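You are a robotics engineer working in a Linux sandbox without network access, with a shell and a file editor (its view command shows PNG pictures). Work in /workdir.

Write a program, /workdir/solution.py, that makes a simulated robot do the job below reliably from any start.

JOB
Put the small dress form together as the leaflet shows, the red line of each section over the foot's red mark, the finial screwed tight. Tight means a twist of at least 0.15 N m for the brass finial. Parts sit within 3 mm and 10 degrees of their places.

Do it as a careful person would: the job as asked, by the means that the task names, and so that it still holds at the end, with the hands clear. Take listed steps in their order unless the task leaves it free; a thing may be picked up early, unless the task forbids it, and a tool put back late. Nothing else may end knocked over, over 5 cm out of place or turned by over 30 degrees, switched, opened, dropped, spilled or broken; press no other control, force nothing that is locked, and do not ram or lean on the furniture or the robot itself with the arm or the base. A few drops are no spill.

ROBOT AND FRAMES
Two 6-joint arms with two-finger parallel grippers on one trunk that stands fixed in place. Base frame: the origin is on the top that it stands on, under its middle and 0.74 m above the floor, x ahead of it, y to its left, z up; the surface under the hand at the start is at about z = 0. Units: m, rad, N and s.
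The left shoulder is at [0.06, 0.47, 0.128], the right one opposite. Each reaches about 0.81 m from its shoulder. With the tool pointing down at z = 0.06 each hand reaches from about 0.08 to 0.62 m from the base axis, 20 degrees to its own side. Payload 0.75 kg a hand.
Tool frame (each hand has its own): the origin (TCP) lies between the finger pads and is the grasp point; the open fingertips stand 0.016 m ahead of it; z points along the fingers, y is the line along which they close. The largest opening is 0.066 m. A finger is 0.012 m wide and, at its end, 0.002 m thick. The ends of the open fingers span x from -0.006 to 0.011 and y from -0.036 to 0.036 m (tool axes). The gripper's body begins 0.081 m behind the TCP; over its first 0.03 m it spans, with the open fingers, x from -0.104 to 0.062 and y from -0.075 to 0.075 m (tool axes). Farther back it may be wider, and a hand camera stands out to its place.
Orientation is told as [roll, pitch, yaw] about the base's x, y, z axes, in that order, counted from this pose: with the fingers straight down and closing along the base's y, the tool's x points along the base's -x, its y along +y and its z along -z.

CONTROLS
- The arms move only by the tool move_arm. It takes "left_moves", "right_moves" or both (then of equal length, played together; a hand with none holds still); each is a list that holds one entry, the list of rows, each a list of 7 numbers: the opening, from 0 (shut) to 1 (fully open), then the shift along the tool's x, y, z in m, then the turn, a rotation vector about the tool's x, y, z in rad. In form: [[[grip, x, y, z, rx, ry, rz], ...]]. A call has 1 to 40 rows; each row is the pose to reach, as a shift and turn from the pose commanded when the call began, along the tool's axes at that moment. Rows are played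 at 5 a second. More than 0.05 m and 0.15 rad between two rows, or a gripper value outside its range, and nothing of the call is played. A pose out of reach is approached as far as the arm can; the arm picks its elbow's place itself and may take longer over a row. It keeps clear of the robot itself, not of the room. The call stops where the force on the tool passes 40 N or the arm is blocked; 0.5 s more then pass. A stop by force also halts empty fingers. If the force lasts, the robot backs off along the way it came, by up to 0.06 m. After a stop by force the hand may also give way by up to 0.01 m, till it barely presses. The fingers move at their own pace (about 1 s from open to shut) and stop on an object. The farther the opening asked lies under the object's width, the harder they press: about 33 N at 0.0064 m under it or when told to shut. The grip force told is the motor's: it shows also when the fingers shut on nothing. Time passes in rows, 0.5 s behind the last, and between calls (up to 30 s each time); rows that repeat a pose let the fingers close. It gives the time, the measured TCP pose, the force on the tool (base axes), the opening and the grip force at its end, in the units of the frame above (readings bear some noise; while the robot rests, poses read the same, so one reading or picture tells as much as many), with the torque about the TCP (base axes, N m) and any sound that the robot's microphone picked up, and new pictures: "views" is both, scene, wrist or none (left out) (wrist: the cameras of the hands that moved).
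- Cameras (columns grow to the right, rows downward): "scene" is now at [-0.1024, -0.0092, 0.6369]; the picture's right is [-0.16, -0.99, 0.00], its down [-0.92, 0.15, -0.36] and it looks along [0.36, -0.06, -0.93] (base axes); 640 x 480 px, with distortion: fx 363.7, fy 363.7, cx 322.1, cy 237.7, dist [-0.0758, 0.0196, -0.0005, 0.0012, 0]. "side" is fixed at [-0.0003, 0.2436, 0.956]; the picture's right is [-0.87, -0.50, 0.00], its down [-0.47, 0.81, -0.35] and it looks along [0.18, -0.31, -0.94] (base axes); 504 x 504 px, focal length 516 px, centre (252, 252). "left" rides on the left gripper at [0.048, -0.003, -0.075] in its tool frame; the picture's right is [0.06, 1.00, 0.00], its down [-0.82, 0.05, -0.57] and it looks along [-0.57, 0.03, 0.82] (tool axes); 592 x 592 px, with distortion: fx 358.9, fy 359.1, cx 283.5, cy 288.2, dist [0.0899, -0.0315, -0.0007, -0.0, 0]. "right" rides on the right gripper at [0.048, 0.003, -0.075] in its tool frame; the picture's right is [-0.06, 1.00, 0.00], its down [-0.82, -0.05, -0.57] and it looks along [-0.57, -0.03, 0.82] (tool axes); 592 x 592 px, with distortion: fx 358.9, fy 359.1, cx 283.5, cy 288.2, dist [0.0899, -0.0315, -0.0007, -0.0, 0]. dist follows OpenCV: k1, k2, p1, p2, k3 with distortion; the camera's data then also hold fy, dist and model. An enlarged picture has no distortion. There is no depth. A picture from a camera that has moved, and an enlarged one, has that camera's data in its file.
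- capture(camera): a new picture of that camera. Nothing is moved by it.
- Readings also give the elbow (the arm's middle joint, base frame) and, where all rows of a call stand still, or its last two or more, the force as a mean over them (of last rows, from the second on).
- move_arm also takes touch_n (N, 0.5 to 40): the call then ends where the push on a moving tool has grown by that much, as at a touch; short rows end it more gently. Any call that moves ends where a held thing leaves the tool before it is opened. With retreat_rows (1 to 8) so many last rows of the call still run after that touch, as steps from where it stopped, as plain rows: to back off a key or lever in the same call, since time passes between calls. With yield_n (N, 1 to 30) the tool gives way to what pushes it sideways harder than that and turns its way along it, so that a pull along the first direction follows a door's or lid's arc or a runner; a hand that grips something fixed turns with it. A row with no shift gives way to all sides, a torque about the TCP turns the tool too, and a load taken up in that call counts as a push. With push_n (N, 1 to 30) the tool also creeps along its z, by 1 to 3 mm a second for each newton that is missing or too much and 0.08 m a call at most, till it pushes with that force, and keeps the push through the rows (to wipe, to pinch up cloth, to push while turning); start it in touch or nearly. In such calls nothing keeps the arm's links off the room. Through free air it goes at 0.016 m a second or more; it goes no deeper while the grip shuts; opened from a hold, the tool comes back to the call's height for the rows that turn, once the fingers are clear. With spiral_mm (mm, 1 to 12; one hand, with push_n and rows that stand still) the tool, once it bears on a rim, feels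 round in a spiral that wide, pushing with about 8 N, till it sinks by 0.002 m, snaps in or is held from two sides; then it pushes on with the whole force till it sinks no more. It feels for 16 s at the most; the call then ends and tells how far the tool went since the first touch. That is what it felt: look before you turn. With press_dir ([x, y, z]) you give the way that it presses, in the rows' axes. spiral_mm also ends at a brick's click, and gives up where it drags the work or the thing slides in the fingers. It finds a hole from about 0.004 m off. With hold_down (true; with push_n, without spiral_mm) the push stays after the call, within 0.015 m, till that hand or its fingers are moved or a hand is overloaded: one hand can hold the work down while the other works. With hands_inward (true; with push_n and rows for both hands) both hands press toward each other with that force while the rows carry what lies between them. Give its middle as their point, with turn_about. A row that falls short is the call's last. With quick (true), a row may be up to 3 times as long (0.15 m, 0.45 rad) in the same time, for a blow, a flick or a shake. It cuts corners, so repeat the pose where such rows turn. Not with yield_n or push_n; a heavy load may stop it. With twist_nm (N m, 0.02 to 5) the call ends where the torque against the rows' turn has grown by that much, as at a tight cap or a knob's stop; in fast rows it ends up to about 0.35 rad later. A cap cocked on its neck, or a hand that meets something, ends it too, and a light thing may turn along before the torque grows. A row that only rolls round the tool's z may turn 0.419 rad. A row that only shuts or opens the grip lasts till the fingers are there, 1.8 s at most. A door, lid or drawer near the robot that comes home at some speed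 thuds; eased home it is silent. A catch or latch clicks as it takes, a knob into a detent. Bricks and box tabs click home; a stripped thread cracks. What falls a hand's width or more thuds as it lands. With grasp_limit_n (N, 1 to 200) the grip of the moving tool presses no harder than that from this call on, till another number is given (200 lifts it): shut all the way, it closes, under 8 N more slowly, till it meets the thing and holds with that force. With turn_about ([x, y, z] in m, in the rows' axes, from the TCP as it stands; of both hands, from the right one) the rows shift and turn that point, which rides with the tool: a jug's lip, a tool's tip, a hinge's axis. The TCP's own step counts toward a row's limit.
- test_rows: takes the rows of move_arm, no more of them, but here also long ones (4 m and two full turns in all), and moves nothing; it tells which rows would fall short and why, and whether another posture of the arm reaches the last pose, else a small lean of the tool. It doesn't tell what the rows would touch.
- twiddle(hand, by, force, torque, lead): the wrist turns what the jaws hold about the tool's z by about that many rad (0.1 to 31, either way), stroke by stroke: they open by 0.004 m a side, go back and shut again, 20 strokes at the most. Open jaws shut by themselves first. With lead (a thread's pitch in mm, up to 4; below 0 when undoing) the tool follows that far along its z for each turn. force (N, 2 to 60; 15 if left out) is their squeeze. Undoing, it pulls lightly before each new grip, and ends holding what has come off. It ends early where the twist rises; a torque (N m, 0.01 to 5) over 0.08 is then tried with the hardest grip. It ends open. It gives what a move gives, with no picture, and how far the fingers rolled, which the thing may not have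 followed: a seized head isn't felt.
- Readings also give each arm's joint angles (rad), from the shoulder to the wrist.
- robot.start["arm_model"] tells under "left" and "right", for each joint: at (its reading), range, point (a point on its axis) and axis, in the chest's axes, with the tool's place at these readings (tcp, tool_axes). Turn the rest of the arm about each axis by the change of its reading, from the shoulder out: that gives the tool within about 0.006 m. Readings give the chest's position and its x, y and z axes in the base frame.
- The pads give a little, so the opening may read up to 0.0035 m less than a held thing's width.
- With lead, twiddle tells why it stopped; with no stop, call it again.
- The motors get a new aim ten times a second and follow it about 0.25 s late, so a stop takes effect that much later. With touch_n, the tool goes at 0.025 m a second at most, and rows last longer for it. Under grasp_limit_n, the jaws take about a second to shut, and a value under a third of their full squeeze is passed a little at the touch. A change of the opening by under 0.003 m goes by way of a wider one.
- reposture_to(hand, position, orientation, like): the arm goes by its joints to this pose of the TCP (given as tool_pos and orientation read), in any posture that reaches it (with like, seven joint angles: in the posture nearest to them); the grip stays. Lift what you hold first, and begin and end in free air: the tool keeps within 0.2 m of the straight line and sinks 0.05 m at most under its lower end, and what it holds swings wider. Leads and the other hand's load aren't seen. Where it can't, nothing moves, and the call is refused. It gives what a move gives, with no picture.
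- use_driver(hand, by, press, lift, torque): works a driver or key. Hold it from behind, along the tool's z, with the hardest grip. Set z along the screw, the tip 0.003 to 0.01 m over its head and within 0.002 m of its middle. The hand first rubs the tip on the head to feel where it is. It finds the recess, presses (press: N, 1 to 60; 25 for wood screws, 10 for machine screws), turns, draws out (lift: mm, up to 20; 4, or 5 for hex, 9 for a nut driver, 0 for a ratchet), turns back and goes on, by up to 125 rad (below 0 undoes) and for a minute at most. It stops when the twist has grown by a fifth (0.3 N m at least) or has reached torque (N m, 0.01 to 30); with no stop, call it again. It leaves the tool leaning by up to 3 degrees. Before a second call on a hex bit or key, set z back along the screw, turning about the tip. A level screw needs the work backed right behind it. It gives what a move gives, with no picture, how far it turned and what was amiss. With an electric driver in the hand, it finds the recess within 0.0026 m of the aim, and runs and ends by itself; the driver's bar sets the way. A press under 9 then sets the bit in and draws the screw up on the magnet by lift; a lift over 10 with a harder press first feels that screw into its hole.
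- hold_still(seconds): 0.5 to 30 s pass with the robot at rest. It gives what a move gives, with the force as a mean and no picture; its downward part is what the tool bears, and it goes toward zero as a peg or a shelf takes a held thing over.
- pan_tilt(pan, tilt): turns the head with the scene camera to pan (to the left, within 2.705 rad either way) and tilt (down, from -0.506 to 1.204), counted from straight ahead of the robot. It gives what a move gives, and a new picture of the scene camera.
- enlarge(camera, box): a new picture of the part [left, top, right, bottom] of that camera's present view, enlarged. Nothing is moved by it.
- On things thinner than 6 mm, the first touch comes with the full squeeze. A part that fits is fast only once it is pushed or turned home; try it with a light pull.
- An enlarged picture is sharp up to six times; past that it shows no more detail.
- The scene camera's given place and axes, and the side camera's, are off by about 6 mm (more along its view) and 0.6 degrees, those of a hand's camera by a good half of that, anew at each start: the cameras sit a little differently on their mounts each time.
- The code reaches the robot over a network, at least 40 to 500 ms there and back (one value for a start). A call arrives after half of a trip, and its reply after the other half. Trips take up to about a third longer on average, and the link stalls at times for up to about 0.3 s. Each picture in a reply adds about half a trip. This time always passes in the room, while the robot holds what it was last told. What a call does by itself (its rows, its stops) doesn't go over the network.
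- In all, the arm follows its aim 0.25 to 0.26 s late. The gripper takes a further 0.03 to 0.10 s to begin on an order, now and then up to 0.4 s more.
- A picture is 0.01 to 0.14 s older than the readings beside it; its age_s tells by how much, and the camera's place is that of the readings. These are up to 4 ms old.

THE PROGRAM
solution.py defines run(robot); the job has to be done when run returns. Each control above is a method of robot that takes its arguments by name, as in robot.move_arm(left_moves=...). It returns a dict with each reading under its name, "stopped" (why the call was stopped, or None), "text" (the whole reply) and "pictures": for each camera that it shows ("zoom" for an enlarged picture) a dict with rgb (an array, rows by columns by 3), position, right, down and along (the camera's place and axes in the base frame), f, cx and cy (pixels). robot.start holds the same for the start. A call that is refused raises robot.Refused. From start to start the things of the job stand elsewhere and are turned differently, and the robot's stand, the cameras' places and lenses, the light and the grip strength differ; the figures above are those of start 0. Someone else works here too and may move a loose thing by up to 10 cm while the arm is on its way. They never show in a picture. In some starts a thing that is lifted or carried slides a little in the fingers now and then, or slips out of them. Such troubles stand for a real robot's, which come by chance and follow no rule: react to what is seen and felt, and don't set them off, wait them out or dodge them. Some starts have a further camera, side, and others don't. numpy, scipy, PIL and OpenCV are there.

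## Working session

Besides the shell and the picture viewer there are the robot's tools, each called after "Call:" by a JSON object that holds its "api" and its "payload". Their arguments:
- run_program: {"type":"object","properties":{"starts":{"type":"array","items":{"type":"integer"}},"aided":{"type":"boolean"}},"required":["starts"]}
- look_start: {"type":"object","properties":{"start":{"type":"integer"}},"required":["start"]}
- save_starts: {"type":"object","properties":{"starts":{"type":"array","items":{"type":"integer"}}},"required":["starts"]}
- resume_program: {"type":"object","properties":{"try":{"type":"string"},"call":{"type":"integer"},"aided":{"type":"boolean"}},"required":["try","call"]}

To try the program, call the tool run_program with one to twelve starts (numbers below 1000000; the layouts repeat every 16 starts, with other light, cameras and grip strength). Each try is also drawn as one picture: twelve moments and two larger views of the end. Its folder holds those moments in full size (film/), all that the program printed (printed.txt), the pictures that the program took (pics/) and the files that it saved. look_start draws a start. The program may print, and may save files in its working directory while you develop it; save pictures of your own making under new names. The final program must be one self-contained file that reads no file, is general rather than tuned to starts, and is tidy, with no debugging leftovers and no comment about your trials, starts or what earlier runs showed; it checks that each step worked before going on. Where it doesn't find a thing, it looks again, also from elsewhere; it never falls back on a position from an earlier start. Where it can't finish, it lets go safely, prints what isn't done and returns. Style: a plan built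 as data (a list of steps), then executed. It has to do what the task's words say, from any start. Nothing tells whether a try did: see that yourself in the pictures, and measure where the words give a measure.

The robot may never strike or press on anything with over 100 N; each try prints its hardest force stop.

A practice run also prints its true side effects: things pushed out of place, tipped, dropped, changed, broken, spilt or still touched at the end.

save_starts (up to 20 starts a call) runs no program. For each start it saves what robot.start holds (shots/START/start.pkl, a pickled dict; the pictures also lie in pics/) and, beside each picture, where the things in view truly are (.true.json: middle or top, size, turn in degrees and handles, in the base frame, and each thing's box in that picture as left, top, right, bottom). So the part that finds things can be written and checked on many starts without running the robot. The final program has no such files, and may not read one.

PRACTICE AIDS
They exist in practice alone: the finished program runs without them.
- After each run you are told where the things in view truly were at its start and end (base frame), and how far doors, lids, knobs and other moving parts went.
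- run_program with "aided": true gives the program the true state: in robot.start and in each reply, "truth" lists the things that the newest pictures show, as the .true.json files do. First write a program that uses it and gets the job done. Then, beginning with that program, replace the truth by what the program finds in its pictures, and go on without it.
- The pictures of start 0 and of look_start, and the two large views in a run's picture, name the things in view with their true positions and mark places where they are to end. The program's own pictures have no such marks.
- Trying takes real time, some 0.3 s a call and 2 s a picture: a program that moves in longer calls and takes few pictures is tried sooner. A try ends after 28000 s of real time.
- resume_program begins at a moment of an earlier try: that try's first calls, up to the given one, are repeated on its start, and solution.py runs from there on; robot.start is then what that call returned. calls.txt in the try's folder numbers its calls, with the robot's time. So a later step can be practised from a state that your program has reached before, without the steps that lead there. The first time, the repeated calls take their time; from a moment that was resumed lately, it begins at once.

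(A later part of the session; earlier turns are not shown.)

```bash
cd /workdir && cat src/h_hand.py src/i_room.py
```

```text
# ---------------------------------------------------------------- moving a hand

class Trouble(Exception):
    """Something didn't go as planned."""


class Servos:
    """Learns how far the joints come to rest off their aims.

    Each has a droop, a give under load and a friction, and for either direction a rest that holds only near by.
    """

    def __init__(self):
        self.terms = np.c_[[0, 0.2, 0.22, 0, 0, 0], [0, 0.12, 0.04, 0.5, 0.4, 0], [0.26, 0.75, 0.4, 0.15, 0.18, 0.33],
                           np.zeros((6, 2))] * DEG
        self.P = np.tile(np.diag([0.2, 0.08, 0.15, 0.2, 0.2]) ** 2 * DEG ** 2, (6, 1, 1))

    @staticmethod
    def factors(q, ways):
        return np.c_[np.ones(6), gravity_torques(q), -ways, (1 + ways) / 2, (1 - ways) / 2]

    def lag(self, q, ways):
        return np.sum(self.terms * self.factors(q, ways), 1)

    def travel(self, kept):
        scale = np.array([1, 1, 1, kept, kept])
        self.terms *= scale
        self.P = self.P * np.outer(scale, scale) + np.diag([0.05, 0, 0, 0.2, 0.2]) ** 2 * DEG ** 2 * (1 - kept ** 2)

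    def learn(self, q, ways, lag):
        for joint, h in enumerate(self.factors(q, ways)):
            if abs(ways[joint]) == 1:
                P = self.P[joint] + np.diag(h * [0, 0, 0, 1, 1]) * (0.1 * DEG) ** 2
                gain = P @ h / (h @ P @ h + (0.03 * DEG) ** 2)
                self.terms[joint] += gain * (lag[joint] - h @ self.terms[joint])
                self.P[joint] = P - np.outer(gain, h @ P)


def between(A, B, t):
    return nudged(A, t * twist_between(A, B))


def apart(A, B, arm=0.1):
    """How far two poses differ, in m, with a turn counted at this distance."""
    twist = twist_between(A, B)
    return np.hypot(norm(twist[:3]), arm * norm(twist[3:]))


def paced(line, pace):
    """Joint angles, a set for each row, that run along the line from rest to rest."""
    poses = [tool_pose(q) for q in line]
    steps = [max(apart(A, B, 0.28) / (0.032 * pace), abs(change).max() / 0.13, 1e-9)
             for A, B, change in zip(poses, poses[1:], np.diff(line, axis=0))]
    run = np.r_[0, np.cumsum(steps)]
    speeds = np.arange(1, int(run[-1]) + 5)
    speeds = np.minimum(np.minimum(speeds, speeds[::-1]), 3)
    return np.stack([np.interp(np.cumsum(speeds) / speeds.sum() * run[-1], run, angles) for angles in line.T], 1)


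class Hand:
    SLACK = np.r_[[0.4 * MM] * 3, [0.08 * DEG] * 3]

    def __init__(self, cell, side):
        self.cell, self.side, start, add = cell, side, cell.robot.start, cell.belief.add
        self.outward = 1 if side == "left" else -1
        self.base = pose(None, start["chest position"] + np.array(start["arm_model"][side]["point"][1]))
        self.shoulder = add(Frame(self.base), np.r_[[5 * MM] * 3, [0.6 * DEG] * 3])
        self.linkage = add(Linkage(self.shoulder), np.r_[[2.0] * 6, 0, 0.07, 0.07, 0.4, 0.4, 0.4] * DEG)
        self.tool = add(Frame(np.eye(4), self.linkage), self.SLACK)
        self.mount = inverse(self.read_pose(start)) @ told_pose(start["pictures"][side])
        self.camera = add(Frame(self.mount, self.tool), np.r_[[3.5 * MM] * 3, [0.35 * DEG] * 3])
        self.servos, self.held, self.taken_at, self.opening = Servos(), None, None, OPENING
        self.grip, self.aim, self.aim_known = 1.0, self.read_pose(start), False
        self.rest = pose(DOWN, self.base[:3, 3] + [0.27, 0, 0.15])
        self.read(start)

    def read_pose(self, reply):
        R = Rotation.from_euler("xyz", reply[f"{self.side}_orientation"]).as_matrix()
        return pose(R @ DOWN, reply[f"{self.side}_tool_pos"])

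    def read(self, reply):
        self.width = reply[f"{self.side}_grip_width"]
        read = joints_for(inverse(self.base) @ self.read_pose(reply))
        kept = np.exp(-norm(read - self.linkage.read) / 0.4)
        self.linkage.read = read
        self.linkage.nudge(0)
        self.cell.belief.fade(self.tool, kept, self.SLACK)
        self.tool.local = between(np.eye(4), self.tool.local, kept)

    @property
    def q(self):
        return self.linkage.q

    @property
    def T(self):
        return self.tool.T

    def joints(self, T):
        """The true joint angles for a true pose of the tool, or None where it is out of reach."""
        q = joints_for(inverse(self.shoulder.T) @ T @ inverse(self.tool.local))
        return q if within_range(q - self.linkage.errors[:6]) and within_range(q) else None

    def line(self, A, B, step=8 * MM):
        """The joint angles along a straight line, or None where the arm can't follow it."""
        line = [self.joints(between(A, B, t)) for t in np.linspace(0, 1, int(apart(A, B) / step) + 2)]
        if all(q is not None for q in line) and abs(np.diff(line, axis=0)).max() < 0.25 + 12 * step:
            return np.array(line)

    def pieces(self, q, opening):
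        """The shape, the pose and the margin of each piece of the arm, the fingers last."""
        links = [self.shoulder.T @ T for T in link_poses(q)]
        return ([(shape, links[link], margin) for link, shape, margin in BODY]
                + [(shape, links[3] @ pose(None, (0, side * opening / 2, 0)), 2 * MM) for side, shape in FINGERS.items()])

    def aim_for(self, q, ways):
        read = q - self.linkage.error(q)
        return self.base @ tool_pose(read - self.servos.lag(read, ways))

    def lose_aim(self):
        """After a call that chose its own end, the commanded pose can only be guessed."""
        self.aim, self.aim_known = self.aim_for(self.q, np.zeros(6)), False

    def regain_aim(self):
        if not self.aim_known:
            aim = self.aim_for(self.q, np.zeros(6))
            orientation = Rotation.from_matrix(aim[:3, :3] @ DOWN).as_euler("xyz")
            like = np.insert(self.linkage.read * [-self.outward, 1, 1, -self.outward, 1, -self.outward], 2, 0)
            self.cell.call("reposture_to", hand=self.side, position=aim[:3, 3].tolist(),
                           orientation=orientation.tolist(), like=like.tolist())
            self.aim, self.aim_known = aim, True

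    def lose_load(self):
        self.cell.belief.attach(self.held, None)
        self.held.found, self.held = False, None

    def play(self, aims, **options):
        """Sends the aims as rows. Tells whether they were cut short by the twist that was asked for."""
        for part in np.array_split(aims, (len(aims) + 39) // 40):
            rows = [[self.grip, *T[:3, 3].tolist(), *turn_of(T[:3, :3]).tolist()] for T in inverse(self.aim) @ part]
            reply = self.cell.call("move_arm", **{f"{self.side}_moves": [rows]}, **options)
            self.aim = part[-1]
            stop = reply["stopped"] or "out of reach" in reply["text"] and "unable to reach a pose"
            if stop:
                self.lose_aim()
                if "torque grew" in stop:
                    return True
                if self.held and "left the tool" in stop:
                    self.lose_load()
                raise Trouble(f"the {self.side} hand was {stop}")
        return False

    def roll_to(self, angle, advance=0.0, step=0.41, **options):
        """Rolls the tool till its last joint reads the angle, and advances it along its axis meanwhile."""
        change = angle - joints_for(inverse(self.base) @ self.aim)[5]
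        shares = np.linspace(0, 1, int(abs(change) / step) + 2)[1:]
        return self.play(np.array([self.aim @ pose(about_z(change * t), UP * advance * t) for t in shares]), **options)

    def twist(self):
        """The torque against rolling on, as the mean of a few readings."""
        readings = [self.cell.call("hold_still", seconds=0.5)[f"{self.side}_torque"] for _ in range(3)]
        return -np.mean(readings, 0) @ self.T[:3, 2]

    def follow(self, lines, pace=1.0, free=True, **options):
        """Moves along lines of true joint angles, each joint led by its friction and at last left without strain."""
        path, ways, aims = np.vstack([paced(line, pace) for line in lines]), np.zeros(6), []
        if free:
            self.servos.travel(np.exp(-norm(path[-1] - self.q) / 0.4))
        for before, q in zip([self.q, *path], path):
            ways = np.clip(ways + (q - before) / (0.04 * DEG), -1, 1)
            aims.append(self.aim_for(q, ways))
        self.play(np.array(aims + aims[-1:] * 2 + [self.aim_for(path[-1], 0 * ways)]), **options)
        if free and self.aim_known:
            if apart(tool_pose(self.q), tool_pose(path[-1])) > 9 * MM:
                self.lose_aim()
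                raise Trouble(f"the {self.side} hand is held up")
            self.servos.learn(self.linkage.read, ways, self.linkage.read - joints_for(inverse(self.base) @ aims[-1]))

    def glide(self, T, pace=0.4, **options):
        """Moves straight to the pose."""
        goal, line = self.joints(T), self.line(self.T, T)
        if goal is None:
            raise Trouble(f"the {self.side} hand can't reach that far")
        if line is None and apart(self.T, T) > 30 * MM:
            raise Trouble(f"the {self.side} hand can't go straight there")
        self.follow([np.linspace(self.q, goal, 4) if line is None else line], pace, **options)

    def settle(self, T, within, tries, spot=(0, 0, 0), weights=1.0):
        """Moves straight to the pose, and again till the readings put a spot of the tool that near its place."""
        for _ in range(tries):
            miss = twist_between(self.T @ pose(None, spot), T @ pose(None, spot))
            if np.hypot(norm(miss[:3] * weights), 0.06 * norm(miss[3:])) > within:
                self.glide(T)

    def open_to(self, width):
        self.grip, self.opening = float(np.clip(width / OPENING, 0, 1)), width or self.opening
        self.play(np.array([self.aim] * 3))


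# ---------------------------------------------------------------- keeping clear

def strain(q):
    """A cost that grows as joints near their ends or the arm nears a singular posture."""
    if q is None:
        return np.inf
    return np.sum(np.exp((LOWEST - q) / 0.2) + np.exp((q - HIGHEST) / 0.1))


class Room:
    """Everything that one hand has to keep off. Poses, by name, may stand in for those of things; None leaves one out."""
    FAR = 38 * MM

    def __init__(self, cell, hand, **poses):
        self.hand, self.cell = hand, cell
        solids = [(t.shape, poses.get(t.name, t.T)) for t in cell.found() if "board" not in t.name and t is not hand.held]
        solids += cell.fixtures()
        solids += [piece[:2] for other in cell.hands if other is not hand for piece in other.pieces(other.q, other.width)]
        clouds = [apply(T, shape.cloud) for shape, T in solids if T is not None]
        self.tree = cKDTree(np.vstack(clouds + [cell.clutter]), balanced_tree=False, compact_nodes=False)

    def distance(self, X, margin):
        return self.tree.query(X, distance_upper_bound=self.FAR + margin)[0].min() - margin

    def height(self, X):
        X = X[X[:, 2] < 2 * self.FAR]
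        return (X[:, 2] - self.cell.floor(X, 2 * MM)).min(initial=np.inf)

    def gap(self, q, opening, load=None, grasping=False):
        """How much more than they must the arm and its load keep off everything, the arm itself included."""
        pieces = self.hand.pieces(q, opening) + ([(load.shape, self.hand.shoulder.T @ tool_pose(q) @ load.local, 2 * MM)]
                                                 if load else [])
        clouds, gap = [apply(T, shape.cloud[::len(shape.cloud) // 1500 + 1]) for shape, T, _ in pieces], self.FAR
        outer = np.vstack(clouds[3:])[::5]
        for shape, T, margin in pieces[:2]:
            if max(solid.depth(apply(inverse(T), outer)).max() for solid in shape.solids) > -margin:
                return -1.0
        for X, (shape, _, margin) in zip(clouds, pieces):
            height = self.height(X)
            if grasping and shape in FINGERS.values():
                gap = min(gap, 2 * self.distance(X, margin) if height > 0.7 * MM else -1.0)
            else:
                gap = min(gap, self.distance(X, margin), height - margin)
        return gap

    def gap_along(self, A, B, opening):
        line = self.hand.line(A, B, 18 * MM + apart(A, B) / 20)
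        gap = -1.0 if line is None else self.FAR
        for q in [] if line is None else line:
            if gap > 0:
                gap = min(gap, self.gap(q, opening, grasping=True))
        return gap

    def standoff(self, T, opening):
        """The gap that is kept on the way between the tool's pose and the best place to come from, and that place."""
        back = unit(np.cross(T[:3, 1], UP))
        back *= np.sign(back @ (T[:3, 0] * 0.1 - T[:3, 2]))
        best = (-1.0, T)
        for rank, way in enumerate([-T[:3, 2] * 55 * MM, UP * 60 * MM, back * 50 * MM + UP * 8 * MM]):
            if best[0] < 5 * MM:
                gap = self.gap_along(T, shifted(T, way), opening) * 0.7 ** rank
                best = max(best, (gap, shifted(T, way)), key=lambda option: option[0])
        return best

    def route(self, goal, opening, load, margin):
        """Lines of joint angles to the goal that keep the margin, except near their ends."""
        hand, start, random = self.hand, self.hand.q, np.random.default_rng(0)
        reach = np.array([0.45, 0.45, 0.4, 0.15, 0.22, 0.12])
        ends = [(q, min(self.gap(q, opening, load), margin) - 2 * MM) for q in (start, goal)]

        def free(q):
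            needed = min(margin, *(gap + 0.12 * norm((q - end) * reach) for end, gap in ends))
            return self.gap(q, opening, load) > needed

        def passable(a, b):
            count = int(norm((a - b) * reach) / (8 * MM + margin / 2)) + 2
            return all(free(a + (b - a) * (k + 0.5) / count) for k in random.permutation(count))

        rest = hand.joints(hand.rest)
        nearby = [hand.joints(shifted(T, UP * rise + unit(hand.base[:3, 3] - T[:3, 3]) * inward - T[:3, 2] * back))
                  for T in (hand.T, hand.shoulder.T @ tool_pose(goal)) for rise, inward, back in
                  ((0.06, 0, 0), (0.13, 0, 0), (0.02, 0.07, 0), (0.1, 0.12, 0), (0, 0, 0.06), (0.03, 0.03, 0.04))]
        nodes, known = [start, goal], {}
        for spread in (0, 0.02, 0.04, 0.06, 0.09, 0.12):
            mixes = random.dirichlet([1, 1, 0.6], 30) @ [start, goal, rest] + random.normal(0, spread / reach, (30, 6))
            nodes += [q for q in (mixes if spread else nearby) if q is not None and within_range(q) and free(q)]
            cost = norm((np.array(nodes)[:, None] - nodes) * reach) + 0.05
            for _ in range(60):
                for (i, j), clear in known.items():
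                    cost[i, j] = cost[j, i] = cost[i, j] if clear else 0
                before, way = dijkstra(cost, indices=0, return_predecessors=True)[1], [1]
                while way[0] > 0:
                    way.insert(0, before[way[0]])
                if way[0] < 0:
                    break
                for i, j in zip(way, way[1:]):
                    if (i, j) not in known:
                        known[i, j] = passable(nodes[i], nodes[j])
                    if not known[i, j]:
                        break
                else:
                    return [np.linspace(nodes[i], nodes[j], 25) for i, j in zip(way, way[1:])]
        raise Trouble(f"the {hand.side} hand has no free way")
```

```bash
cd /workdir && cat src/j_cell.py src/k_holds.py
```

```text
# ---------------------------------------------------------------- the robot and what it knows of the table

class Cell:
    def __init__(self, robot):
        self.robot, self.belief = robot, Belief()
        self.things = {name: self.belief.add(Thing(name)) for name in LOOKS}
        self.foot, self.pole = self.things["foot"], self.things["pole"]
        self.hands = [Hand(self, side) for side in ("left", "right")]
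        self.head = self.belief.add(Frame(np.eye(4)))
        self.scene = self.belief.add(Frame(np.eye(4), self.head), np.r_[[7 * MM] * 3, [0.7 * DEG] * 3])
        self.lens, self.rests, self.clutter = None, None, np.zeros((0, 3))

    def call(self, control, **arguments):
        try:
            reply = getattr(self.robot, control)(**arguments)
        except self.robot.Refused as refusal:
            raise Trouble(f"{control} was refused: {refusal}") from refusal
        if "left_tool_pos" in reply:
            for hand in self.hands:
                hand.read(reply)
        return reply

    def found(self):
        return [thing for thing in self.things.values() if thing.found]

    def riding_on(self, thing):
        """The thing and all that has been put on it."""
        return [thing] + [rider for other in self.found() if other.parent is thing for rider in self.riding_on(other)]

    def fixtures(self):
        """The shapes and poses of the robot's own posts and of the pole's rests."""
        rests = [] if self.rests is None else [(RESTS, self.things["pole board"].T @ self.rests)]
        return [(MAST, np.eye(4)), *rests] + [(PEDESTAL, hand.base) for hand in self.hands]

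    def floor(self, X, grown=0.0):
        """The height of the table or of a board under each point."""
        z = np.zeros(len(X))
        for board in self.found():
            if "board" in board.name:
                z[np.all(abs(apply(inverse(board.T), X)[:, :2]) < board.shape.box[1, :2] + grown, 1)] = board.shape.height
        return z

    def flat_under(self, X):
        """The height of the floor under these points, or None if a board's edge runs there."""
        low, high = self.floor(X, -3 * MM).min(), self.floor(X, 3 * MM).max()
        return low if low == high else None

    def hiders(self, view, thing=None):
        things = [(t.shape, t.T, 0.7 * MM) for t in self.found() if t is not thing and "board" not in t.name]
        arms = [(shape, T, margin + 2 * MM) for hand in self.hands
                for shape, T, margin in hand.pieces(hand.q, hand.width)[-2 if view.camera is hand.camera else 0:]]
        return things + arms + [(shape, T, MM) for shape, T in self.fixtures()]

    # pictures

    def aim_head(self):
        self.lens = self.call("pan_tilt", pan=0.0, tilt=1.1)["pictures"]["scene"]
        self.head.local = told_pose(self.lens)
        return View(self.lens, self.scene)

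    def enlarged(self, corners):
        """The scene camera's picture between two corners, given as slopes to its axis."""
        bent = corners * (1 + self.lens["dist"][0] * np.sum(corners ** 2, 1))[:, None]
        box = bent * self.lens["f"] + [self.lens["cx"], self.lens["cy"]]
        size = np.array(self.lens["rgb"].shape[1::-1])
        box = np.clip(box + np.maximum(-box[0], 0) - np.maximum(box[1] - size, 0), 0, size)
        picture = self.call("enlarge", camera="scene", box=box.ravel().astype(int).tolist())["pictures"]["zoom"]
        self.head.local = told_pose(picture)
        return picture

    def overview(self, columns, rows):
        """The table as the scene camera shows it, put together from so many enlarged pictures."""
        u, v = np.linspace(-0.78, 0.78, columns + 1), np.linspace(-0.3, 0.48, rows + 1)
        tiles = [self.enlarged(np.array([[u[i] - 0.02, v[k] - 0.015], [u[i + 1] + 0.02, v[k + 1] + 0.015]]))
                 for k in range(rows) for i in range(columns)]
        return View(stitched(tiles), self.scene)

    def close_up(self, *points):
        Y = apply(inverse(self.scene.T), np.array(points))
        slopes = Y[:, :2] / Y[:, 2:]
        half = np.array([4, 3]) * max(0.037, *((np.ptp(slopes, axis=0) + 0.16) / [8, 6]))
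        return View(self.enlarged((slopes.min(0) + slopes.max(0)) / 2 + [-half, half]), self.scene)

    def capture(self, hand):
        return View(self.call("capture", camera=hand.side)["pictures"][hand.side], hand.camera)

    # what pictures tell

    def measure(self, view, thing, hiders, starts, extra=0.0):
        """The best fit of the thing from these starts, if it is a likely one. The extra covariance allows it more."""
        shape, prior = thing.shape, thing.T
        covariance, best = self.belief.covariance(thing, view.camera) + extra, None
        for T in starts:
            trace = view.trace(shape, T, hiders)
            if len(trace) >= 15:
                spot, extent = trace[:, 0].mean(0), norm(trace[:, 0].std(0))
                blur = (0.8 if "board" in thing.name else 0.25) * MM
                misfit, doubt = scatter(T, blur, blur / extent, T @ pose(None, spot)), widest(covariance, T[:3, :3] @ spot)
                if doubt * view.scale(apply(T, spot)) > 2:
                    T, _ = view.slide(T, trace, min(3 * doubt, 0.1), 0.7 * MM + doubt / 12,
                                      patches(view, thing, T) if doubt > 8 * MM else ())
                fit = view.fit(shape, T, prior, covariance + misfit, hiders, (8, 5, 3, 2, 1.3, 1.3)[2 * (doubt < MM):])
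                miss, soften = twist_between(prior, fit.T), np.linalg.inv(np.eye(6) + fit.weight @ misfit)
                likely = fit.count >= 15 and miss @ np.linalg.solve(covariance + misfit, miss) < 40
                if likely and fit.share > (best.share if best else 0.45):
                    best = Sighting(fit.T, soften @ fit.weight, soften @ fit.pull, fit.share, fit.count)
        return best

    def sight(self, view, thing, upset=None):
        """Measures the thing where it is believed to be. Tells whether it is there, or None if it isn't in sight.

        An upset, as the arguments of scatter, is how far it may be off after all. It counts if it fits clearly better.
        """
        T, hiders = thing.T, self.hiders(view, thing)
        best = self.measure(view, thing, hiders, [T])
        if upset and not (best and best.share > 0.8):
            _, tilts, about = upset
            steps = [k for k in itertools.product(*(range(-2, 3) if t > 8 * DEG else [0] for t in tilts)) if norm(k) <= 2]
            starts = [about @ pose(turn(tilts * k)) @ inverse(about) @ T for k in steps]
            other = self.measure(view, thing, hiders, starts, scatter(T, *upset))
            if other and other.share > (best.share + 0.08 if best else 0.5):
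                best = other
                self.belief.loosen(thing, *upset)
        if not best:
            shown, whole = (len(view.trace(thing.shape, T, some)) for some in (hiders, ()))
            return False if view.inside(view.project(thing.middle)) and shown > max(15, 0.4 * whole) else None
        self.belief.fuse(thing, view.camera, best.T, best.weight, best.pull)
        if len(thing.shape.red):
            self.check_front(view, thing, hiders)
        return True

    def check_front(self, view, thing, hiders):
        """Adds up the evidence for the side that the red line is on, and turns the thing round if it is against."""
        turned = thing.T @ HALF_TURN
        thing.front += red_vote(view, thing.shape, thing.T, hiders) - red_vote(view, thing.shape, turned, hiders)
        if thing.front < -10 and not any(other.parent is thing for other in self.things.values()):
            thing.local, thing.front = thing.local @ HALF_TURN, -thing.front
            self.belief.fade(thing, 0)
            self.belief.loosen(thing, 4 * MM, 4 * DEG, pose(None, thing.middle))
            self.sight(view, thing)

    def look(self, view, things):
        """Measures all these things that the picture shows, and returns those that are missing from it."""
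        return [thing for thing in things if thing.name != "leaflet" and self.sight(view, thing) is False]

    def place(self, view, thing, T):
        """Starts afresh with the thing lying where the picture shows it."""
        self.belief.put(thing, T)
        self.belief.loosen(thing, 20 * MM, 10 * DEG, pose(None, thing.middle))
        sighting = view.fit(thing.shape, T, T, self.belief.covariance(thing, view.camera), self.hiders(view, thing), (2, 1.3))
        misfit = scatter(T, *((0.01, 0.1) if thing.name == "leaflet" else (0.5 * MM, 2 * DEG)), T)
        self.belief.fuse(thing, view.camera, sighting.T, np.linalg.solve(np.eye(6) + sighting.weight @ misfit, sighting.weight))
        thing.found = True

    def ground(self, *things):
        """Takes in that things rest on the floor, and that those which stand where it is even stand level."""
        for thing in sorted(things, key=lambda thing: thing.name not in FLAT):
            if thing.found and thing is not self.pole:
                T, X = thing.T, apply(thing.T, thing.shape.cloud)
                z = 0.0 if thing.name in FLAT else self.flat_under(X[thing.shape.cloud[:, 2] < MM])
                if z is not None and angle_between(T[:3, 2], UP) < 15 * DEG:
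                    self.belief.pin(thing, None, pose(swing(T[:3, 2], UP) @ T[:3, :3], [*T[:2, 3], z]),
                                    [1, 1, 0.3 * MM], [0.3 * DEG, 0.3 * DEG, 10], pose(None, T[:3, 3]))
                else:
                    self.belief.pin(thing, None, shifted(T, -UP * (X[:, 2] - self.floor(X)).min()),
                                    [1, 1, 4 * MM], 10, pose(None, thing.middle))

    def slack(self, view):
        """The covariance that the camera's error adds to a pose."""
        covariance = self.belief.covariance(view.camera)
        return lambda T: lever(T[:3, 3] - view.eye) @ covariance @ lever(T[:3, 3] - view.eye).T

    def options(self, view, thing):
        """Likeness, pose and middle of the thing wherever it may be and no other thing is."""
        if thing not in view.maps:
            view.maps[thing] = [(score, T, apply(T, thing.shape.middle))
                                for score, T in candidates(view, thing, self.hiders(view, thing), self.slack(view))]
        taken = [other.middle for other in self.found() if other.looks is thing.looks]
        return [option for option in view.maps[thing] if all(norm((option[2] - at)[:2]) > 22 * MM for at in taken)]

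    def best_option(self, view, thing):
        """The likeliest pose that leaves the lost things which look like this one their own places."""
        rivals = [self.options(view, other) for other in self.things.values()
                  if other.looks is thing.looks and other is not thing and not other.found]

        def merit(option):
            return option[0] + sum(max([0.45] + [score for score, _, at in rival if norm((at - option[2])[:2]) > 22 * MM])
                                   for rival in rivals)

        return max(self.options(view, thing), key=merit, default=(0.0, None))[:2]

    def find(self, view, thing):
        """Searches the picture for the thing; a small or doubtful one is looked at again from close up."""
        thing.found, thing.front = False, 0.0
        score, T = self.best_option(view, thing)
        if score > 0.3 and view.camera is self.scene and thing.name not in (*FLAT, "pole"):
            if score < 0.8 or not len(thing.shape.red):
                middle = apply(T, thing.shape.middle)
                view = self.close_up(middle)
                near = [option[:2] for option in self.options(view, thing) if norm((option[2] - middle)[:2]) < 30 * MM]
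                score, T = max([refined(view, thing, T, self.hiders(view, thing), self.slack(view)), *near],
                               key=lambda option: option[0])
        if score > (0.25 if thing.name == "leaflet" else 0.5):
            self.place(view, thing, T)
            if score < 0.8 and thing.name not in (*FLAT, "pole"):
                self.sight(view, thing, leaning(thing))

    def find_clutter(self, view):
        """Notes large coloured patches that are none of the things, as heaps to keep off."""
        step = 8 * MM
        grid = np.stack(np.meshgrid(np.arange(0, 0.66, step), np.arange(-0.66, 0.66, step), [0.01]), -1)[:, :, 0]
        pixels = view.project(grid)
        coloured = (norm(view.sample(view.shades, pixels)[..., 1:]) > 0.25) & view.inside(pixels)
        coloured &= self.floor(grid.reshape(-1, 3), 15 * MM).reshape(coloured.shape) == 0
        heaps = cv2.morphologyEx(coloured.astype(np.uint8), cv2.MORPH_OPEN, np.ones((9, 9), np.uint8))
        near = cv2.dilate(heaps, np.ones((11, 11), np.uint8))
        spots = grid[(near > 0) & coloured]
        spots = spots[in_sight(spots, view.eye, self.hiders(view))]
        self.clutter = np.vstack([spots + UP * rise for rise in (0, 0.015, 0.03)])


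# ---------------------------------------------------------------- choosing holds

@dataclass
class Grip:
    """How a thing may be held. A place is a height on its axis and how far ahead of the TCP that lies, in mm."""
    places: tuple
    spins: range
    best_angle: float
    angles: tuple = (0, 15, 30, 45, 56, 62, 75, 90, 110, 130, -15, -30, -45, -56)


ANY_SPIN, ACROSS = range(0, 360, 15), range(0, 360, 180)
GRIPS = {
    "pole": Grip(((130, 3), (130, 11)), range(0, 360, 90), 66, (56, 62, 68, 75, 90, 105, -50, -60, -75, -90)),
    "column": Grip(((19, 4),), ANY_SPIN, 58),
    "hip": Grip(((23, 2), (27, 5), (37, 5)), ACROSS, 58),
    "waist": Grip(((22, 2), (26, 5), (36, 5)), ACROSS, 56),
    "bust": Grip(((26, 2), (30, 5), (37, 5)), ACROSS, 50),
    "neck": Grip(((11, 4),), ANY_SPIN, 30),
    "plate": Grip(((5, 5),), ANY_SPIN, 15),
    "finial": Grip(((16.5, 4), (16.5, 9)), ANY_SPIN, 0),
}


class Hold:
    """A hand and its tool's pose in the frame of a thing, with the costs of that for fitting and for carrying it."""

    def __init__(self, hand, grasp, width, cost=0.0, shakiness=0.0):
        self.hand, self.grasp, self.width, self.cost, self.shakiness = hand, grasp, width, cost, shakiness
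        self.opening = min(OPENING, width + 18 * MM)

    def strain(self, T, rise):
        """The joints' cost of holding the thing at T and of rising with it."""
        tool = T @ self.grasp
        low = strain(self.hand.joints(tool))
        return low if low == np.inf else low + strain(self.hand.joints(shifted(tool, UP * rise)))

    def risk(self, room, T, rise):
        """The cost of how close to other things that takes the hand, coming or going empty included."""
        tool = T @ self.grasp
        gap = room.gap_along(tool, shifted(tool, UP * rise), self.width)
        gap = min(gap, room.standoff(tool, self.opening)[0]) if gap > 0 else gap
        return 3 * np.exp(-gap / (4 * MM)) if gap > 0 else np.inf


def holds_of(thing, hands, grip):
    cloud, holds = thing.shape.cloud, []
    for spin, angle, (rank, (height, pad)) in itertools.product(grip.spins, grip.angles, enumerate(grip.places)):
        R = pointing(spin * DEG, angle * DEG)
        across = cloud[abs(cloud[:, 2] - height * MM) < 10 * MM] @ R[:, 1]
        grasp = pose(R, (UP * height - R[:, 2] * pad) * MM + R[:, 1] * (across.min() + across.max()) / 2)
        if abs(angle) < 65:
            grasp[2, 3] += max(0, 1.7 * MM - apply(grasp, FINGERS[1].cloud)[:, 2].min())
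        holds += [Hold(hand, grasp, np.ptp(across), abs(angle - grip.best_angle) / 60 + 0.4 * rank, 0.8 * rank)
                  for hand in hands]
    return holds


def cheapest(options, further, count):
    """The first few options (cost, ...) in order whose further cost, which is slow to reckon, is finite; the best first."""
    chosen = []
    for cost, *option in sorted(options, key=lambda option: option[0]):
        if cost == np.inf or len(chosen) == count:
            break
        cost += further(*option)
        if cost < np.inf:
            chosen.append((cost, *option))
    return sorted(chosen, key=lambda option: option[0])


class Chooser:
    """Finds a hold that takes a thing to one of its goals, or first to a spot from where another hold can."""
    LIFT = 40 * MM

    def __init__(self, cell, thing, lift=LIFT):
        self.cell, self.thing, self.lift = cell, thing, lift
        self.rooms = {hand: Room(cell, hand, **{thing.name: None}) for hand in cell.hands}
        self.holds, self.risks = holds_of(thing, cell.hands, GRIPS[thing.name]), {}

    def risk(self, hold, T, rise):
        key = hold, T.tobytes()
        if key not in self.risks:
            self.risks[key] = hold.risk(self.rooms[hold.hand], T, rise)
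        return self.risks[key]

    def taking(self, hold):
        """The cost of a hold where the thing lies. Those like one that has failed cost more."""
        failed = sum(hand is hold.hand and apart(grasp, hold.grasp) < 45 * MM for hand, grasp in self.thing.failed)
        return hold.strain(self.thing.T, self.lift) + hold.shakiness + 1.5 * failed

    def givings(self, goals, rise, upright):
        steepest = -np.cos((1 if upright else 70) * DEG)
        return [(hold.cost + hold.strain(goal, rise), hold, goal) for hold in self.holds for goal in goals
                if hold.grasp[2, 2] < steepest]

    def direct(self, givings, rise):
        taking = {hold: self.taking(hold) for hold in {option[1] for option in givings if option[0] < np.inf}}
        options = [(cost + taking[hold], hold, goal) for cost, hold, goal in givings if hold in taking]

        def risk(hold, goal):
            first = self.risk(hold, self.thing.T, self.lift)
            return first if first == np.inf else first + self.risk(hold, goal, rise)

        return cheapest(options, risk, 10)

    def from_above(self):
        """The best hold along the thing's axis for turning it where it is."""
        options = self.direct(self.givings([self.thing.T], 0, upright=True), 0)
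        if not options:
            raise Trouble(f"neither hand can come at the {self.thing.name} from above")
        return options[0][1]

    def spots(self):
        """The cost and the place of free and even spots."""
        cell, room = self.cell, self.rooms[self.cell.hands[0]]
        ring = np.array([level(a) for a in np.arange(12) * np.pi / 6]) * (self.thing.shape.box[1, 0] + 8 * MM)
        spots = []
        for x, y in itertools.product(np.arange(0.08, 0.4, 0.02), np.arange(-0.32, 0.33, 0.02)):
            z = cell.flat_under(ring + [x, y, 0])
            free = room.tree.query([x, y, 15 * MM])[0] - ring[0, 0]
            if z is not None and free > 15 * MM:
                away = norm(self.thing.middle[:2] - [x, y])
                spots.append((np.exp(-free / 0.04) + away / 0.6, np.array([x, y, z])))
        chosen = []
        for cost, spot in sorted(spots, key=lambda option: option[0]):
            if all(norm(spot - other) > 55 * MM for _, other in chosen):
                chosen.append((cost, spot))
        return chosen

    def rest_poses(self, hold, tilt, spots):
        """The cost and the pose for the ways in which a hold can put the thing down at this tilt."""
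        shape, poses = self.thing.shape, []
        for side in (0, np.pi)[:1 + (tilt != 0)]:
            R = about_x(tilt * DEG) @ about_z(side - heading(hold.grasp[:3, 1]))
            offset = R @ shape.middle * [1, 1, 0] + UP * (shape.cloud @ R[2]).min()
            if (R @ hold.grasp[:3, 2])[2] < -np.cos(66 * DEG):
                poses += [(cost, pose(about_z(yaw), spot) @ pose(R, -offset))
                          for cost, spot in spots for yaw in np.arange(12) * np.pi / 6]
        return [(cost + hold.strain(T, self.LIFT), T) for cost, T in poses]

    def by_way_of(self, tilt, seconds):
        """Holds and rest poses at this tilt from which one of the second holds, if any are given, can go on."""
        spots = self.spots()
        usable = [hold for hold in self.holds if self.rest_poses(hold, tilt, spots[:1])]
        firsts = [option for hand in self.cell.hands for option in cheapest(
            [(self.taking(hold) + abs(hold.grasp[2, 2] + 1) / 2, hold) for hold in usable if hold.hand is hand],
            lambda hold: self.risk(hold, self.thing.T, self.lift), 12)[:3]]
        options = []
        for first_cost, hold in firsts:
            for cost, T in self.rest_poses(hold, tilt, spots):
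                if cost < np.inf:
                    nexts = [(more + second.strain(T, self.LIFT), second) for more, second in seconds] or [(0, hold)]
                    options += [(first_cost + cost + more, hold, T, second)
                                for more, second in sorted(nexts, key=lambda option: option[0])[:2]]

        def risk(hold, T, second):
            last = self.risk(second, T, self.LIFT)
            return last if last == np.inf else last + self.risk(hold, T, self.LIFT)

        return cheapest(options, risk, 10)

    def choose(self, goals, rise, upright, fair):
        """A hold, if there is one, and the pose to put the thing down in unless it can go to a goal at a fair cost."""
        givings = self.givings(goals, rise, upright)
        direct = self.direct(givings, rise)
        if direct and direct[0][0] < fair:
            return direct[0][1], None
        seconds = [option[:2] for hand in self.cell.hands for option in cheapest(
            [option for option in givings if option[1].hand is hand], lambda hold, goal: self.risk(hold, goal, rise), 8)[:4]]
        if not seconds:
            raise Trouble(f"neither hand can bring the {self.thing.name} to its place")
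        tilts, leaning = self.thing.looks.tilts, angle_between(self.thing.T[:3, 2], UP) / DEG
        staged = self.by_way_of(tilts[0], seconds)
        if direct and (not staged or direct[0][0] < staged[0][0] + 1):
            return direct[0][1], None
        for tilt in tilts[1:]:
            if not staged and 0 < tilt < leaning + 20 and not len(self.thing.shape.red):
                staged = self.by_way_of(tilt, [])
        return staged[0][1:3] if staged else (None, None)
```

```bash
cd /workdir && cat src/m_work.py
```

```text
# ---------------------------------------------------------------- looking, taking and putting down

class Worker:
    """The robot's plain skills."""

    def __init__(self, robot):
        self.cell = Cell(robot)
        self.belief, self.things, self.hands = self.cell.belief, self.cell.things, self.cell.hands

    def travel(self, hand, T):
        """Goes there round everything, giving the more room the less the arm is known."""
        goal = hand.joints(T)
        if goal is None:
            raise Trouble(f"the {hand.side} hand can't reach that far")
        margin = 16 * MM + min(self.belief.doubt(hand.tool, self.cell.foot, np.zeros(3)), 20 * MM)
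        hand.follow(Room(self.cell, hand).route(goal, hand.width, hand.held, margin))

    def withdraw(self, hand):
        if apart(hand.T, hand.rest) > 50 * MM:
            self.travel(hand, hand.rest)
        hand.regain_aim()

    def clear_view(self):
        """Draws both hands up and back from the table before anything is known of it."""
        for hand in self.hands:
            hand.regain_aim()
            hand.follow([np.linspace(hand.q, hand.joints(hand.rest), 25)])

    def survey(self):
        cell, plain = self.cell, self.cell.aim_head()
        view = cell.overview(3, 2)
        for thing in self.things.values():
            cell.find(plain if thing.name == "leaflet" else view, thing)
        if not cell.foot.found:
            raise Trouble("the foot isn't found")
        cell.ground(*cell.found())
        if cell.pole.found and self.things["pole board"].found:
            cell.rests = inverse(self.things["pole board"].T) @ cell.pole.T
        cell.find_clutter(plain)

    def viewpoints(self, hand, point, distance, azimuths):
        """Tool poses, with room around them, from which the hand's camera looks at the point along those azimuths."""
        room = Room(self.cell, hand)
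        margin = 20 * MM + self.belief.doubt(hand.tool, self.cell.foot, np.zeros(3)) / 2
        for azimuth, tilt in itertools.product(azimuths, (0, 25 * DEG, -25 * DEG)):
            R = pointing(azimuth, tilt)
            T = pose(R, point - R @ apply(hand.mount, UP * distance))
            q = hand.joints(T)
            if strain(q) < 0.7 and room.gap(q, OPENING) > min(margin, 28 * MM):
                yield T

    def view_from(self, hand, T):
        self.travel(hand, T)
        view = self.cell.capture(hand)
        self.cell.look(view, self.cell.found())
        return view

    def calibrate(self, side):
        """Shows the things to the hand's camera from postures far apart, which teaches the arm's errors."""
        cell, hand, visited = self.cell, next(hand for hand in self.hands if hand.side == side), []
        near = sorted((t for t in cell.found() if t.name in GRIPS), key=lambda t: norm(t.middle - hand.base[:3, 3]))
        for rank, thing in enumerate([cell.foot, *near[:1], cell.foot, *near[1:3]]):
            facing = heading(thing.middle - hand.base[:3, 3])
            azimuths = facing + np.arange(-4, 5) * 30 * DEG * (rank > 0)
            options = list(self.viewpoints(hand, thing.middle, 0.24 if rank else 0.32, np.unique(azimuths)))
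            if options:
                T = max(options, key=lambda T: min((norm(hand.joints(T) - q) for q in visited), default=0))
                self.view_from(hand, T)
                visited.append(hand.q)
        self.withdraw(hand)

    def confirm_front(self, thing):
        """Looks at the side where the red line should be, unless enough of it has been seen."""
        for hand in sorted(self.hands, key=lambda hand: norm(thing.middle - hand.base[:3, 3])):
            if len(thing.shape.red) and thing.front < 25:
                azimuths = heading(thing.T[:3, 1]) + np.array([0, 180, 35, -35, 145, -145]) * DEG
                for T in itertools.islice(self.viewpoints(hand, thing.middle, 0.22, azimuths), 1):
                    self.view_from(hand, T)
                    self.withdraw(hand)

    def check_table(self):
        """Makes sure that the loose things lie where they are believed to, and finds those that don't."""
        cell = self.cell
        loose = [thing for thing in self.things.values() if thing.parent is None and thing.name != "leaflet"]
        missing = cell.look(cell.overview(2, 1), [thing for thing in loose if thing.found])
        if missing or not all(thing.found for thing in loose):
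            view = cell.overview(3, 2)
            for thing in cell.look(view, missing):
                if thing.name in FLAT:
                    cell.sight(view, thing, pushed(thing))
                else:
                    thing.found = False
            for thing in loose:
                if not thing.found:
                    cell.find(view, thing)
                    cell.ground(thing)

    def search(self, thing):
        """Looks for the thing with the hands' cameras, first where it was last known."""
        spots = [np.array([x, y, 0]) for x in (0.05, 0.33) for y in (-0.25, 0, 0.25)]
        for spot in [thing.middle * [1, 1, 0], *sorted(spots, key=lambda spot: norm(spot - thing.middle))]:
            for hand in sorted(self.hands, key=lambda hand: norm(spot - hand.base[:3, 3]))[:1 + (abs(spot[1]) < 0.12)]:
                azimuths = heading(spot - hand.base[:3, 3]) + np.array([0, 40, -40]) * DEG
                for T in itertools.islice(self.viewpoints(hand, spot, 0.27, azimuths), 1):
                    self.cell.find(self.view_from(hand, T), thing)
                    self.withdraw(hand)
                    if thing.found:
                        self.cell.ground(thing)
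                        return
        raise Trouble(f"the {thing.name} isn't found")

    def approach(self, hold, thing):
        """Brings the open hand round the thing, after a look at it from near by."""
        cell, hand = self.cell, hold.hand

        def standoff():
            gap, T = Room(cell, hand, **{thing.name: None}).standoff(thing.T @ hold.grasp, hold.opening)
            if gap <= 0:
                raise Trouble(f"there is no room to take the {thing.name}")
            return T

        hand.open_to(hold.opening)
        self.travel(hand, standoff())
        view, axis = cell.capture(hand), thing.T[:3, 2]
        if not cell.sight(view, thing, leaning(thing)):
            cell.find(view, thing)
            cell.ground(thing)
            raise Trouble(f"the {thing.name} isn't where it was")
        cell.look(view, [other for other in cell.found() if other is not thing])
        if angle_between(axis, thing.T[:3, 2]) > 8 * DEG:
            raise Trouble(f"the {thing.name} leans otherwise than it seemed")
        hand.settle(standoff(), 2 * MM, 2)
        hand.settle(thing.T @ hold.grasp, 0.9 * MM, 4)

    def pick(self, hold, thing, lift):
        hand = hold.hand
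        thing.failed.append((hand, hold.grasp))
        self.approach(hold, thing)
        hand.open_to(0)
        if not -9 * MM < hand.width - hold.width < 4 * MM:
            raise Trouble(f"the fingers closed to {hand.width / MM:.0f} mm on the {thing.name}")
        self.belief.attach(thing, hand.tool)
        hand.held, hand.taken_at = thing, hand.T
        self.belief.loosen(thing, 1.5 * MM, 3 * DEG, hand.T)
        hand.glide(shifted(hand.T, UP * lift))
        self.check_hold(hand)
        thing.failed.pop()

    def check_hold(self, hand):
        """Measures how the thing sits in the fingers, where it may have slid. Returns the picture."""
        thing, view = hand.held, self.cell.capture(hand)
        if hand.width < 4 * MM:
            hand.lose_load()
            raise Trouble(f"the {thing.name} has slipped out")
        self.belief.loosen(thing, np.array([1, 0.3, 1]) * MM, np.array([0.5, 1.5, 0.5]) * DEG, hand.T)
        if not self.cell.sight(view, thing, (np.array([7, 1, 7]) * MM, np.array([3, 14, 6]) * DEG, hand.T)):
            raise Trouble(f"the {thing.name} isn't seen in the fingers")
        return view

    def let_go(self, hand, parent=None):
        """Opens the fingers and backs away from what is between them."""
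        thing = hand.held
        hand.held = None
        if thing:
            self.belief.attach(thing, parent)
            self.belief.loosen(thing, 1.5 * MM, 3 * DEG, thing.T)
        between_fingers = {t.name: None for t in self.cell.found() if t is thing or norm(t.middle - hand.T[:3, 3]) < 25 * MM}
        room = Room(self.cell, hand, **between_fingers)
        hand.open_to(OPENING if room.gap(hand.q, OPENING, grasping=True) > 5 * MM else hand.opening)
        gap, T = room.standoff(hand.T, hand.opening)
        for way in ([T] if gap > 0 else []) + [shifted(hand.T, -hand.T[:3, 2] * back * MM) for back in (40, 20)]:
            if hand.line(hand.T, way) is not None:
                hand.glide(way)
                break

    def set_down(self, hand, T):
        thing = hand.held
        self.travel(hand, shifted(T, UP * Chooser.LIFT) @ inverse(thing.local))
        view = self.check_hold(hand)
        self.cell.look(view, [other for other in self.cell.found() if other is not thing])
        hand.settle(shifted(T, UP * 5 * MM) @ inverse(thing.local), 2 * MM, 2)
        hand.glide(shifted(T, -UP * 0.5 * MM) @ inverse(thing.local), 0.15, free=False)
        self.let_go(hand)
        self.cell.sight(self.cell.capture(hand), thing, leaning(thing))
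        self.cell.ground(thing)

    def put_back(self, hand):
        """Lowers the held thing to the place that it was taken from."""
        self.travel(hand, shifted(hand.taken_at, UP * Chooser.LIFT))
        hand.glide(hand.taken_at, 0.2, free=False)

    def choose_push(self, thing, gain):
        """The hand, its first pose and the shift of the push that costs least. The gain is the cost of a shift."""
        cell, X = self.cell, apply(thing.T, thing.shape.cloud)
        riders = {other.name: None for other in cell.riding_on(thing)}
        rooms = {hand: (Room(cell, hand), Room(cell, hand, **riders)) for hand in self.hands}
        tips = np.array([*thing.middle[:2], X[:, 2].min() + min(thing.shape.height / 2 if thing.name not in FLAT else 4.5 * MM, 9 * MM)])
        options = []
        for azimuth, length in itertools.product(np.arange(36) * np.pi / 18, np.arange(15, 100, 5) * MM):
            way, cost = level(azimuth), gain(level(azimuth) * length)
            swept = np.vstack([X[::40] + way * length * t for t in (0.3, 0.6, 1)])
            if cost == np.inf or swept[:, 0].min() < TABLE[0, 0] + 25 * MM or (cell.floor(swept, 2 * MM) > swept[:, 2] + 2 * MM).any():
                continue
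            behind = np.max((tips - X[norm(np.cross(X - tips, way)) < 5 * MM]) @ way)
            for hand, aside, roll in itertools.product(self.hands, (0, 45 * DEG, -45 * DEG), (-np.pi / 2, np.pi / 2)):
                R = pointing(azimuth + aside, 45 * DEG) @ about_z(roll)
                first = pose(R, tips - way * (behind + 8 * MM) - R[:, 2] * 16 * MM)
                strains = strain(hand.joints(first)) + strain(hand.joints(shifted(first, way * (length + 8 * MM))))
                options.append((cost + strains + abs(aside), hand, first, way * length))

        def risk(hand, first, shift):
            gap = min(rooms[hand][0].standoff(first, 0)[0],
                      rooms[hand][1].gap_along(first, shifted(first, shift + unit(shift) * 8 * MM), 0))
            free = gap > 0 and rooms[hand][1].distance(X[::10] + shift, 0) >= min(5 * MM, rooms[hand][1].distance(X[::10], 0))
            return np.exp(-gap / (4 * MM)) if free else np.inf

        options = cheapest(options, risk, 8)
        if not options:
            raise Trouble(f"the {thing.name} can't be pushed to a better place")
        return options[0][1:]

    def push(self, thing, gain):
        """Pushes the thing over the table with the shut fingertips, and measures it afresh."""
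        cell = self.cell
        hand, first, shift = self.choose_push(thing, gain)
        first = inverse(thing.T) @ first
        hand.open_to(0)
        self.travel(hand, Room(cell, hand).standoff(thing.T @ first, 0)[1])
        if thing in cell.look(cell.capture(hand), cell.found()):
            raise Trouble(f"the {thing.name} isn't where it was")
        hand.settle(thing.T @ first, 1.2 * MM, 3, weights=[0.5, 0.5, 1])
        last = shifted(thing.T @ first, shift + unit(shift) * 8 * MM)
        hand.glide(last, 0.15, free=False)
        hand.glide(shifted(last, unit(shift) * np.clip((last - hand.T)[:3, 3] @ unit(shift), 0, 10 * MM)), 0.15, free=False)
        thing.local = shifted(thing.local, shift - unit(shift) * ((last - hand.T)[:3, 3] @ unit(shift)))
        self.belief.loosen(thing, np.array([5, 5, 0.1]) * MM, np.array([0.1, 0.1, 5]) * DEG, pose(None, thing.middle))
        hand.glide(shifted(hand.T, -hand.T[:3, 2] * 40 * MM - unit(shift) * 5 * MM))
        cell.look(cell.capture(hand), cell.riding_on(thing))
        self.withdraw(hand)
        hand.open_to(OPENING)
        view = cell.close_up(*(other.middle for other in cell.riding_on(thing)))
        if not cell.sight(view, thing, pushed(thing)) and thing is not cell.foot:
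            thing.found = False
        cell.look(view, cell.found())

    def make_room(self, thing):
        """Pushes a thing that no hand can take away from what is round it."""
        room, X = Room(self.cell, self.hands[0], **{thing.name: None}), apply(thing.T, thing.shape.cloud[::40])
        self.push(thing, lambda shift: 8 * np.exp(-room.tree.query(X + shift)[0].min() / 0.02) + norm(shift) / 0.04)
```

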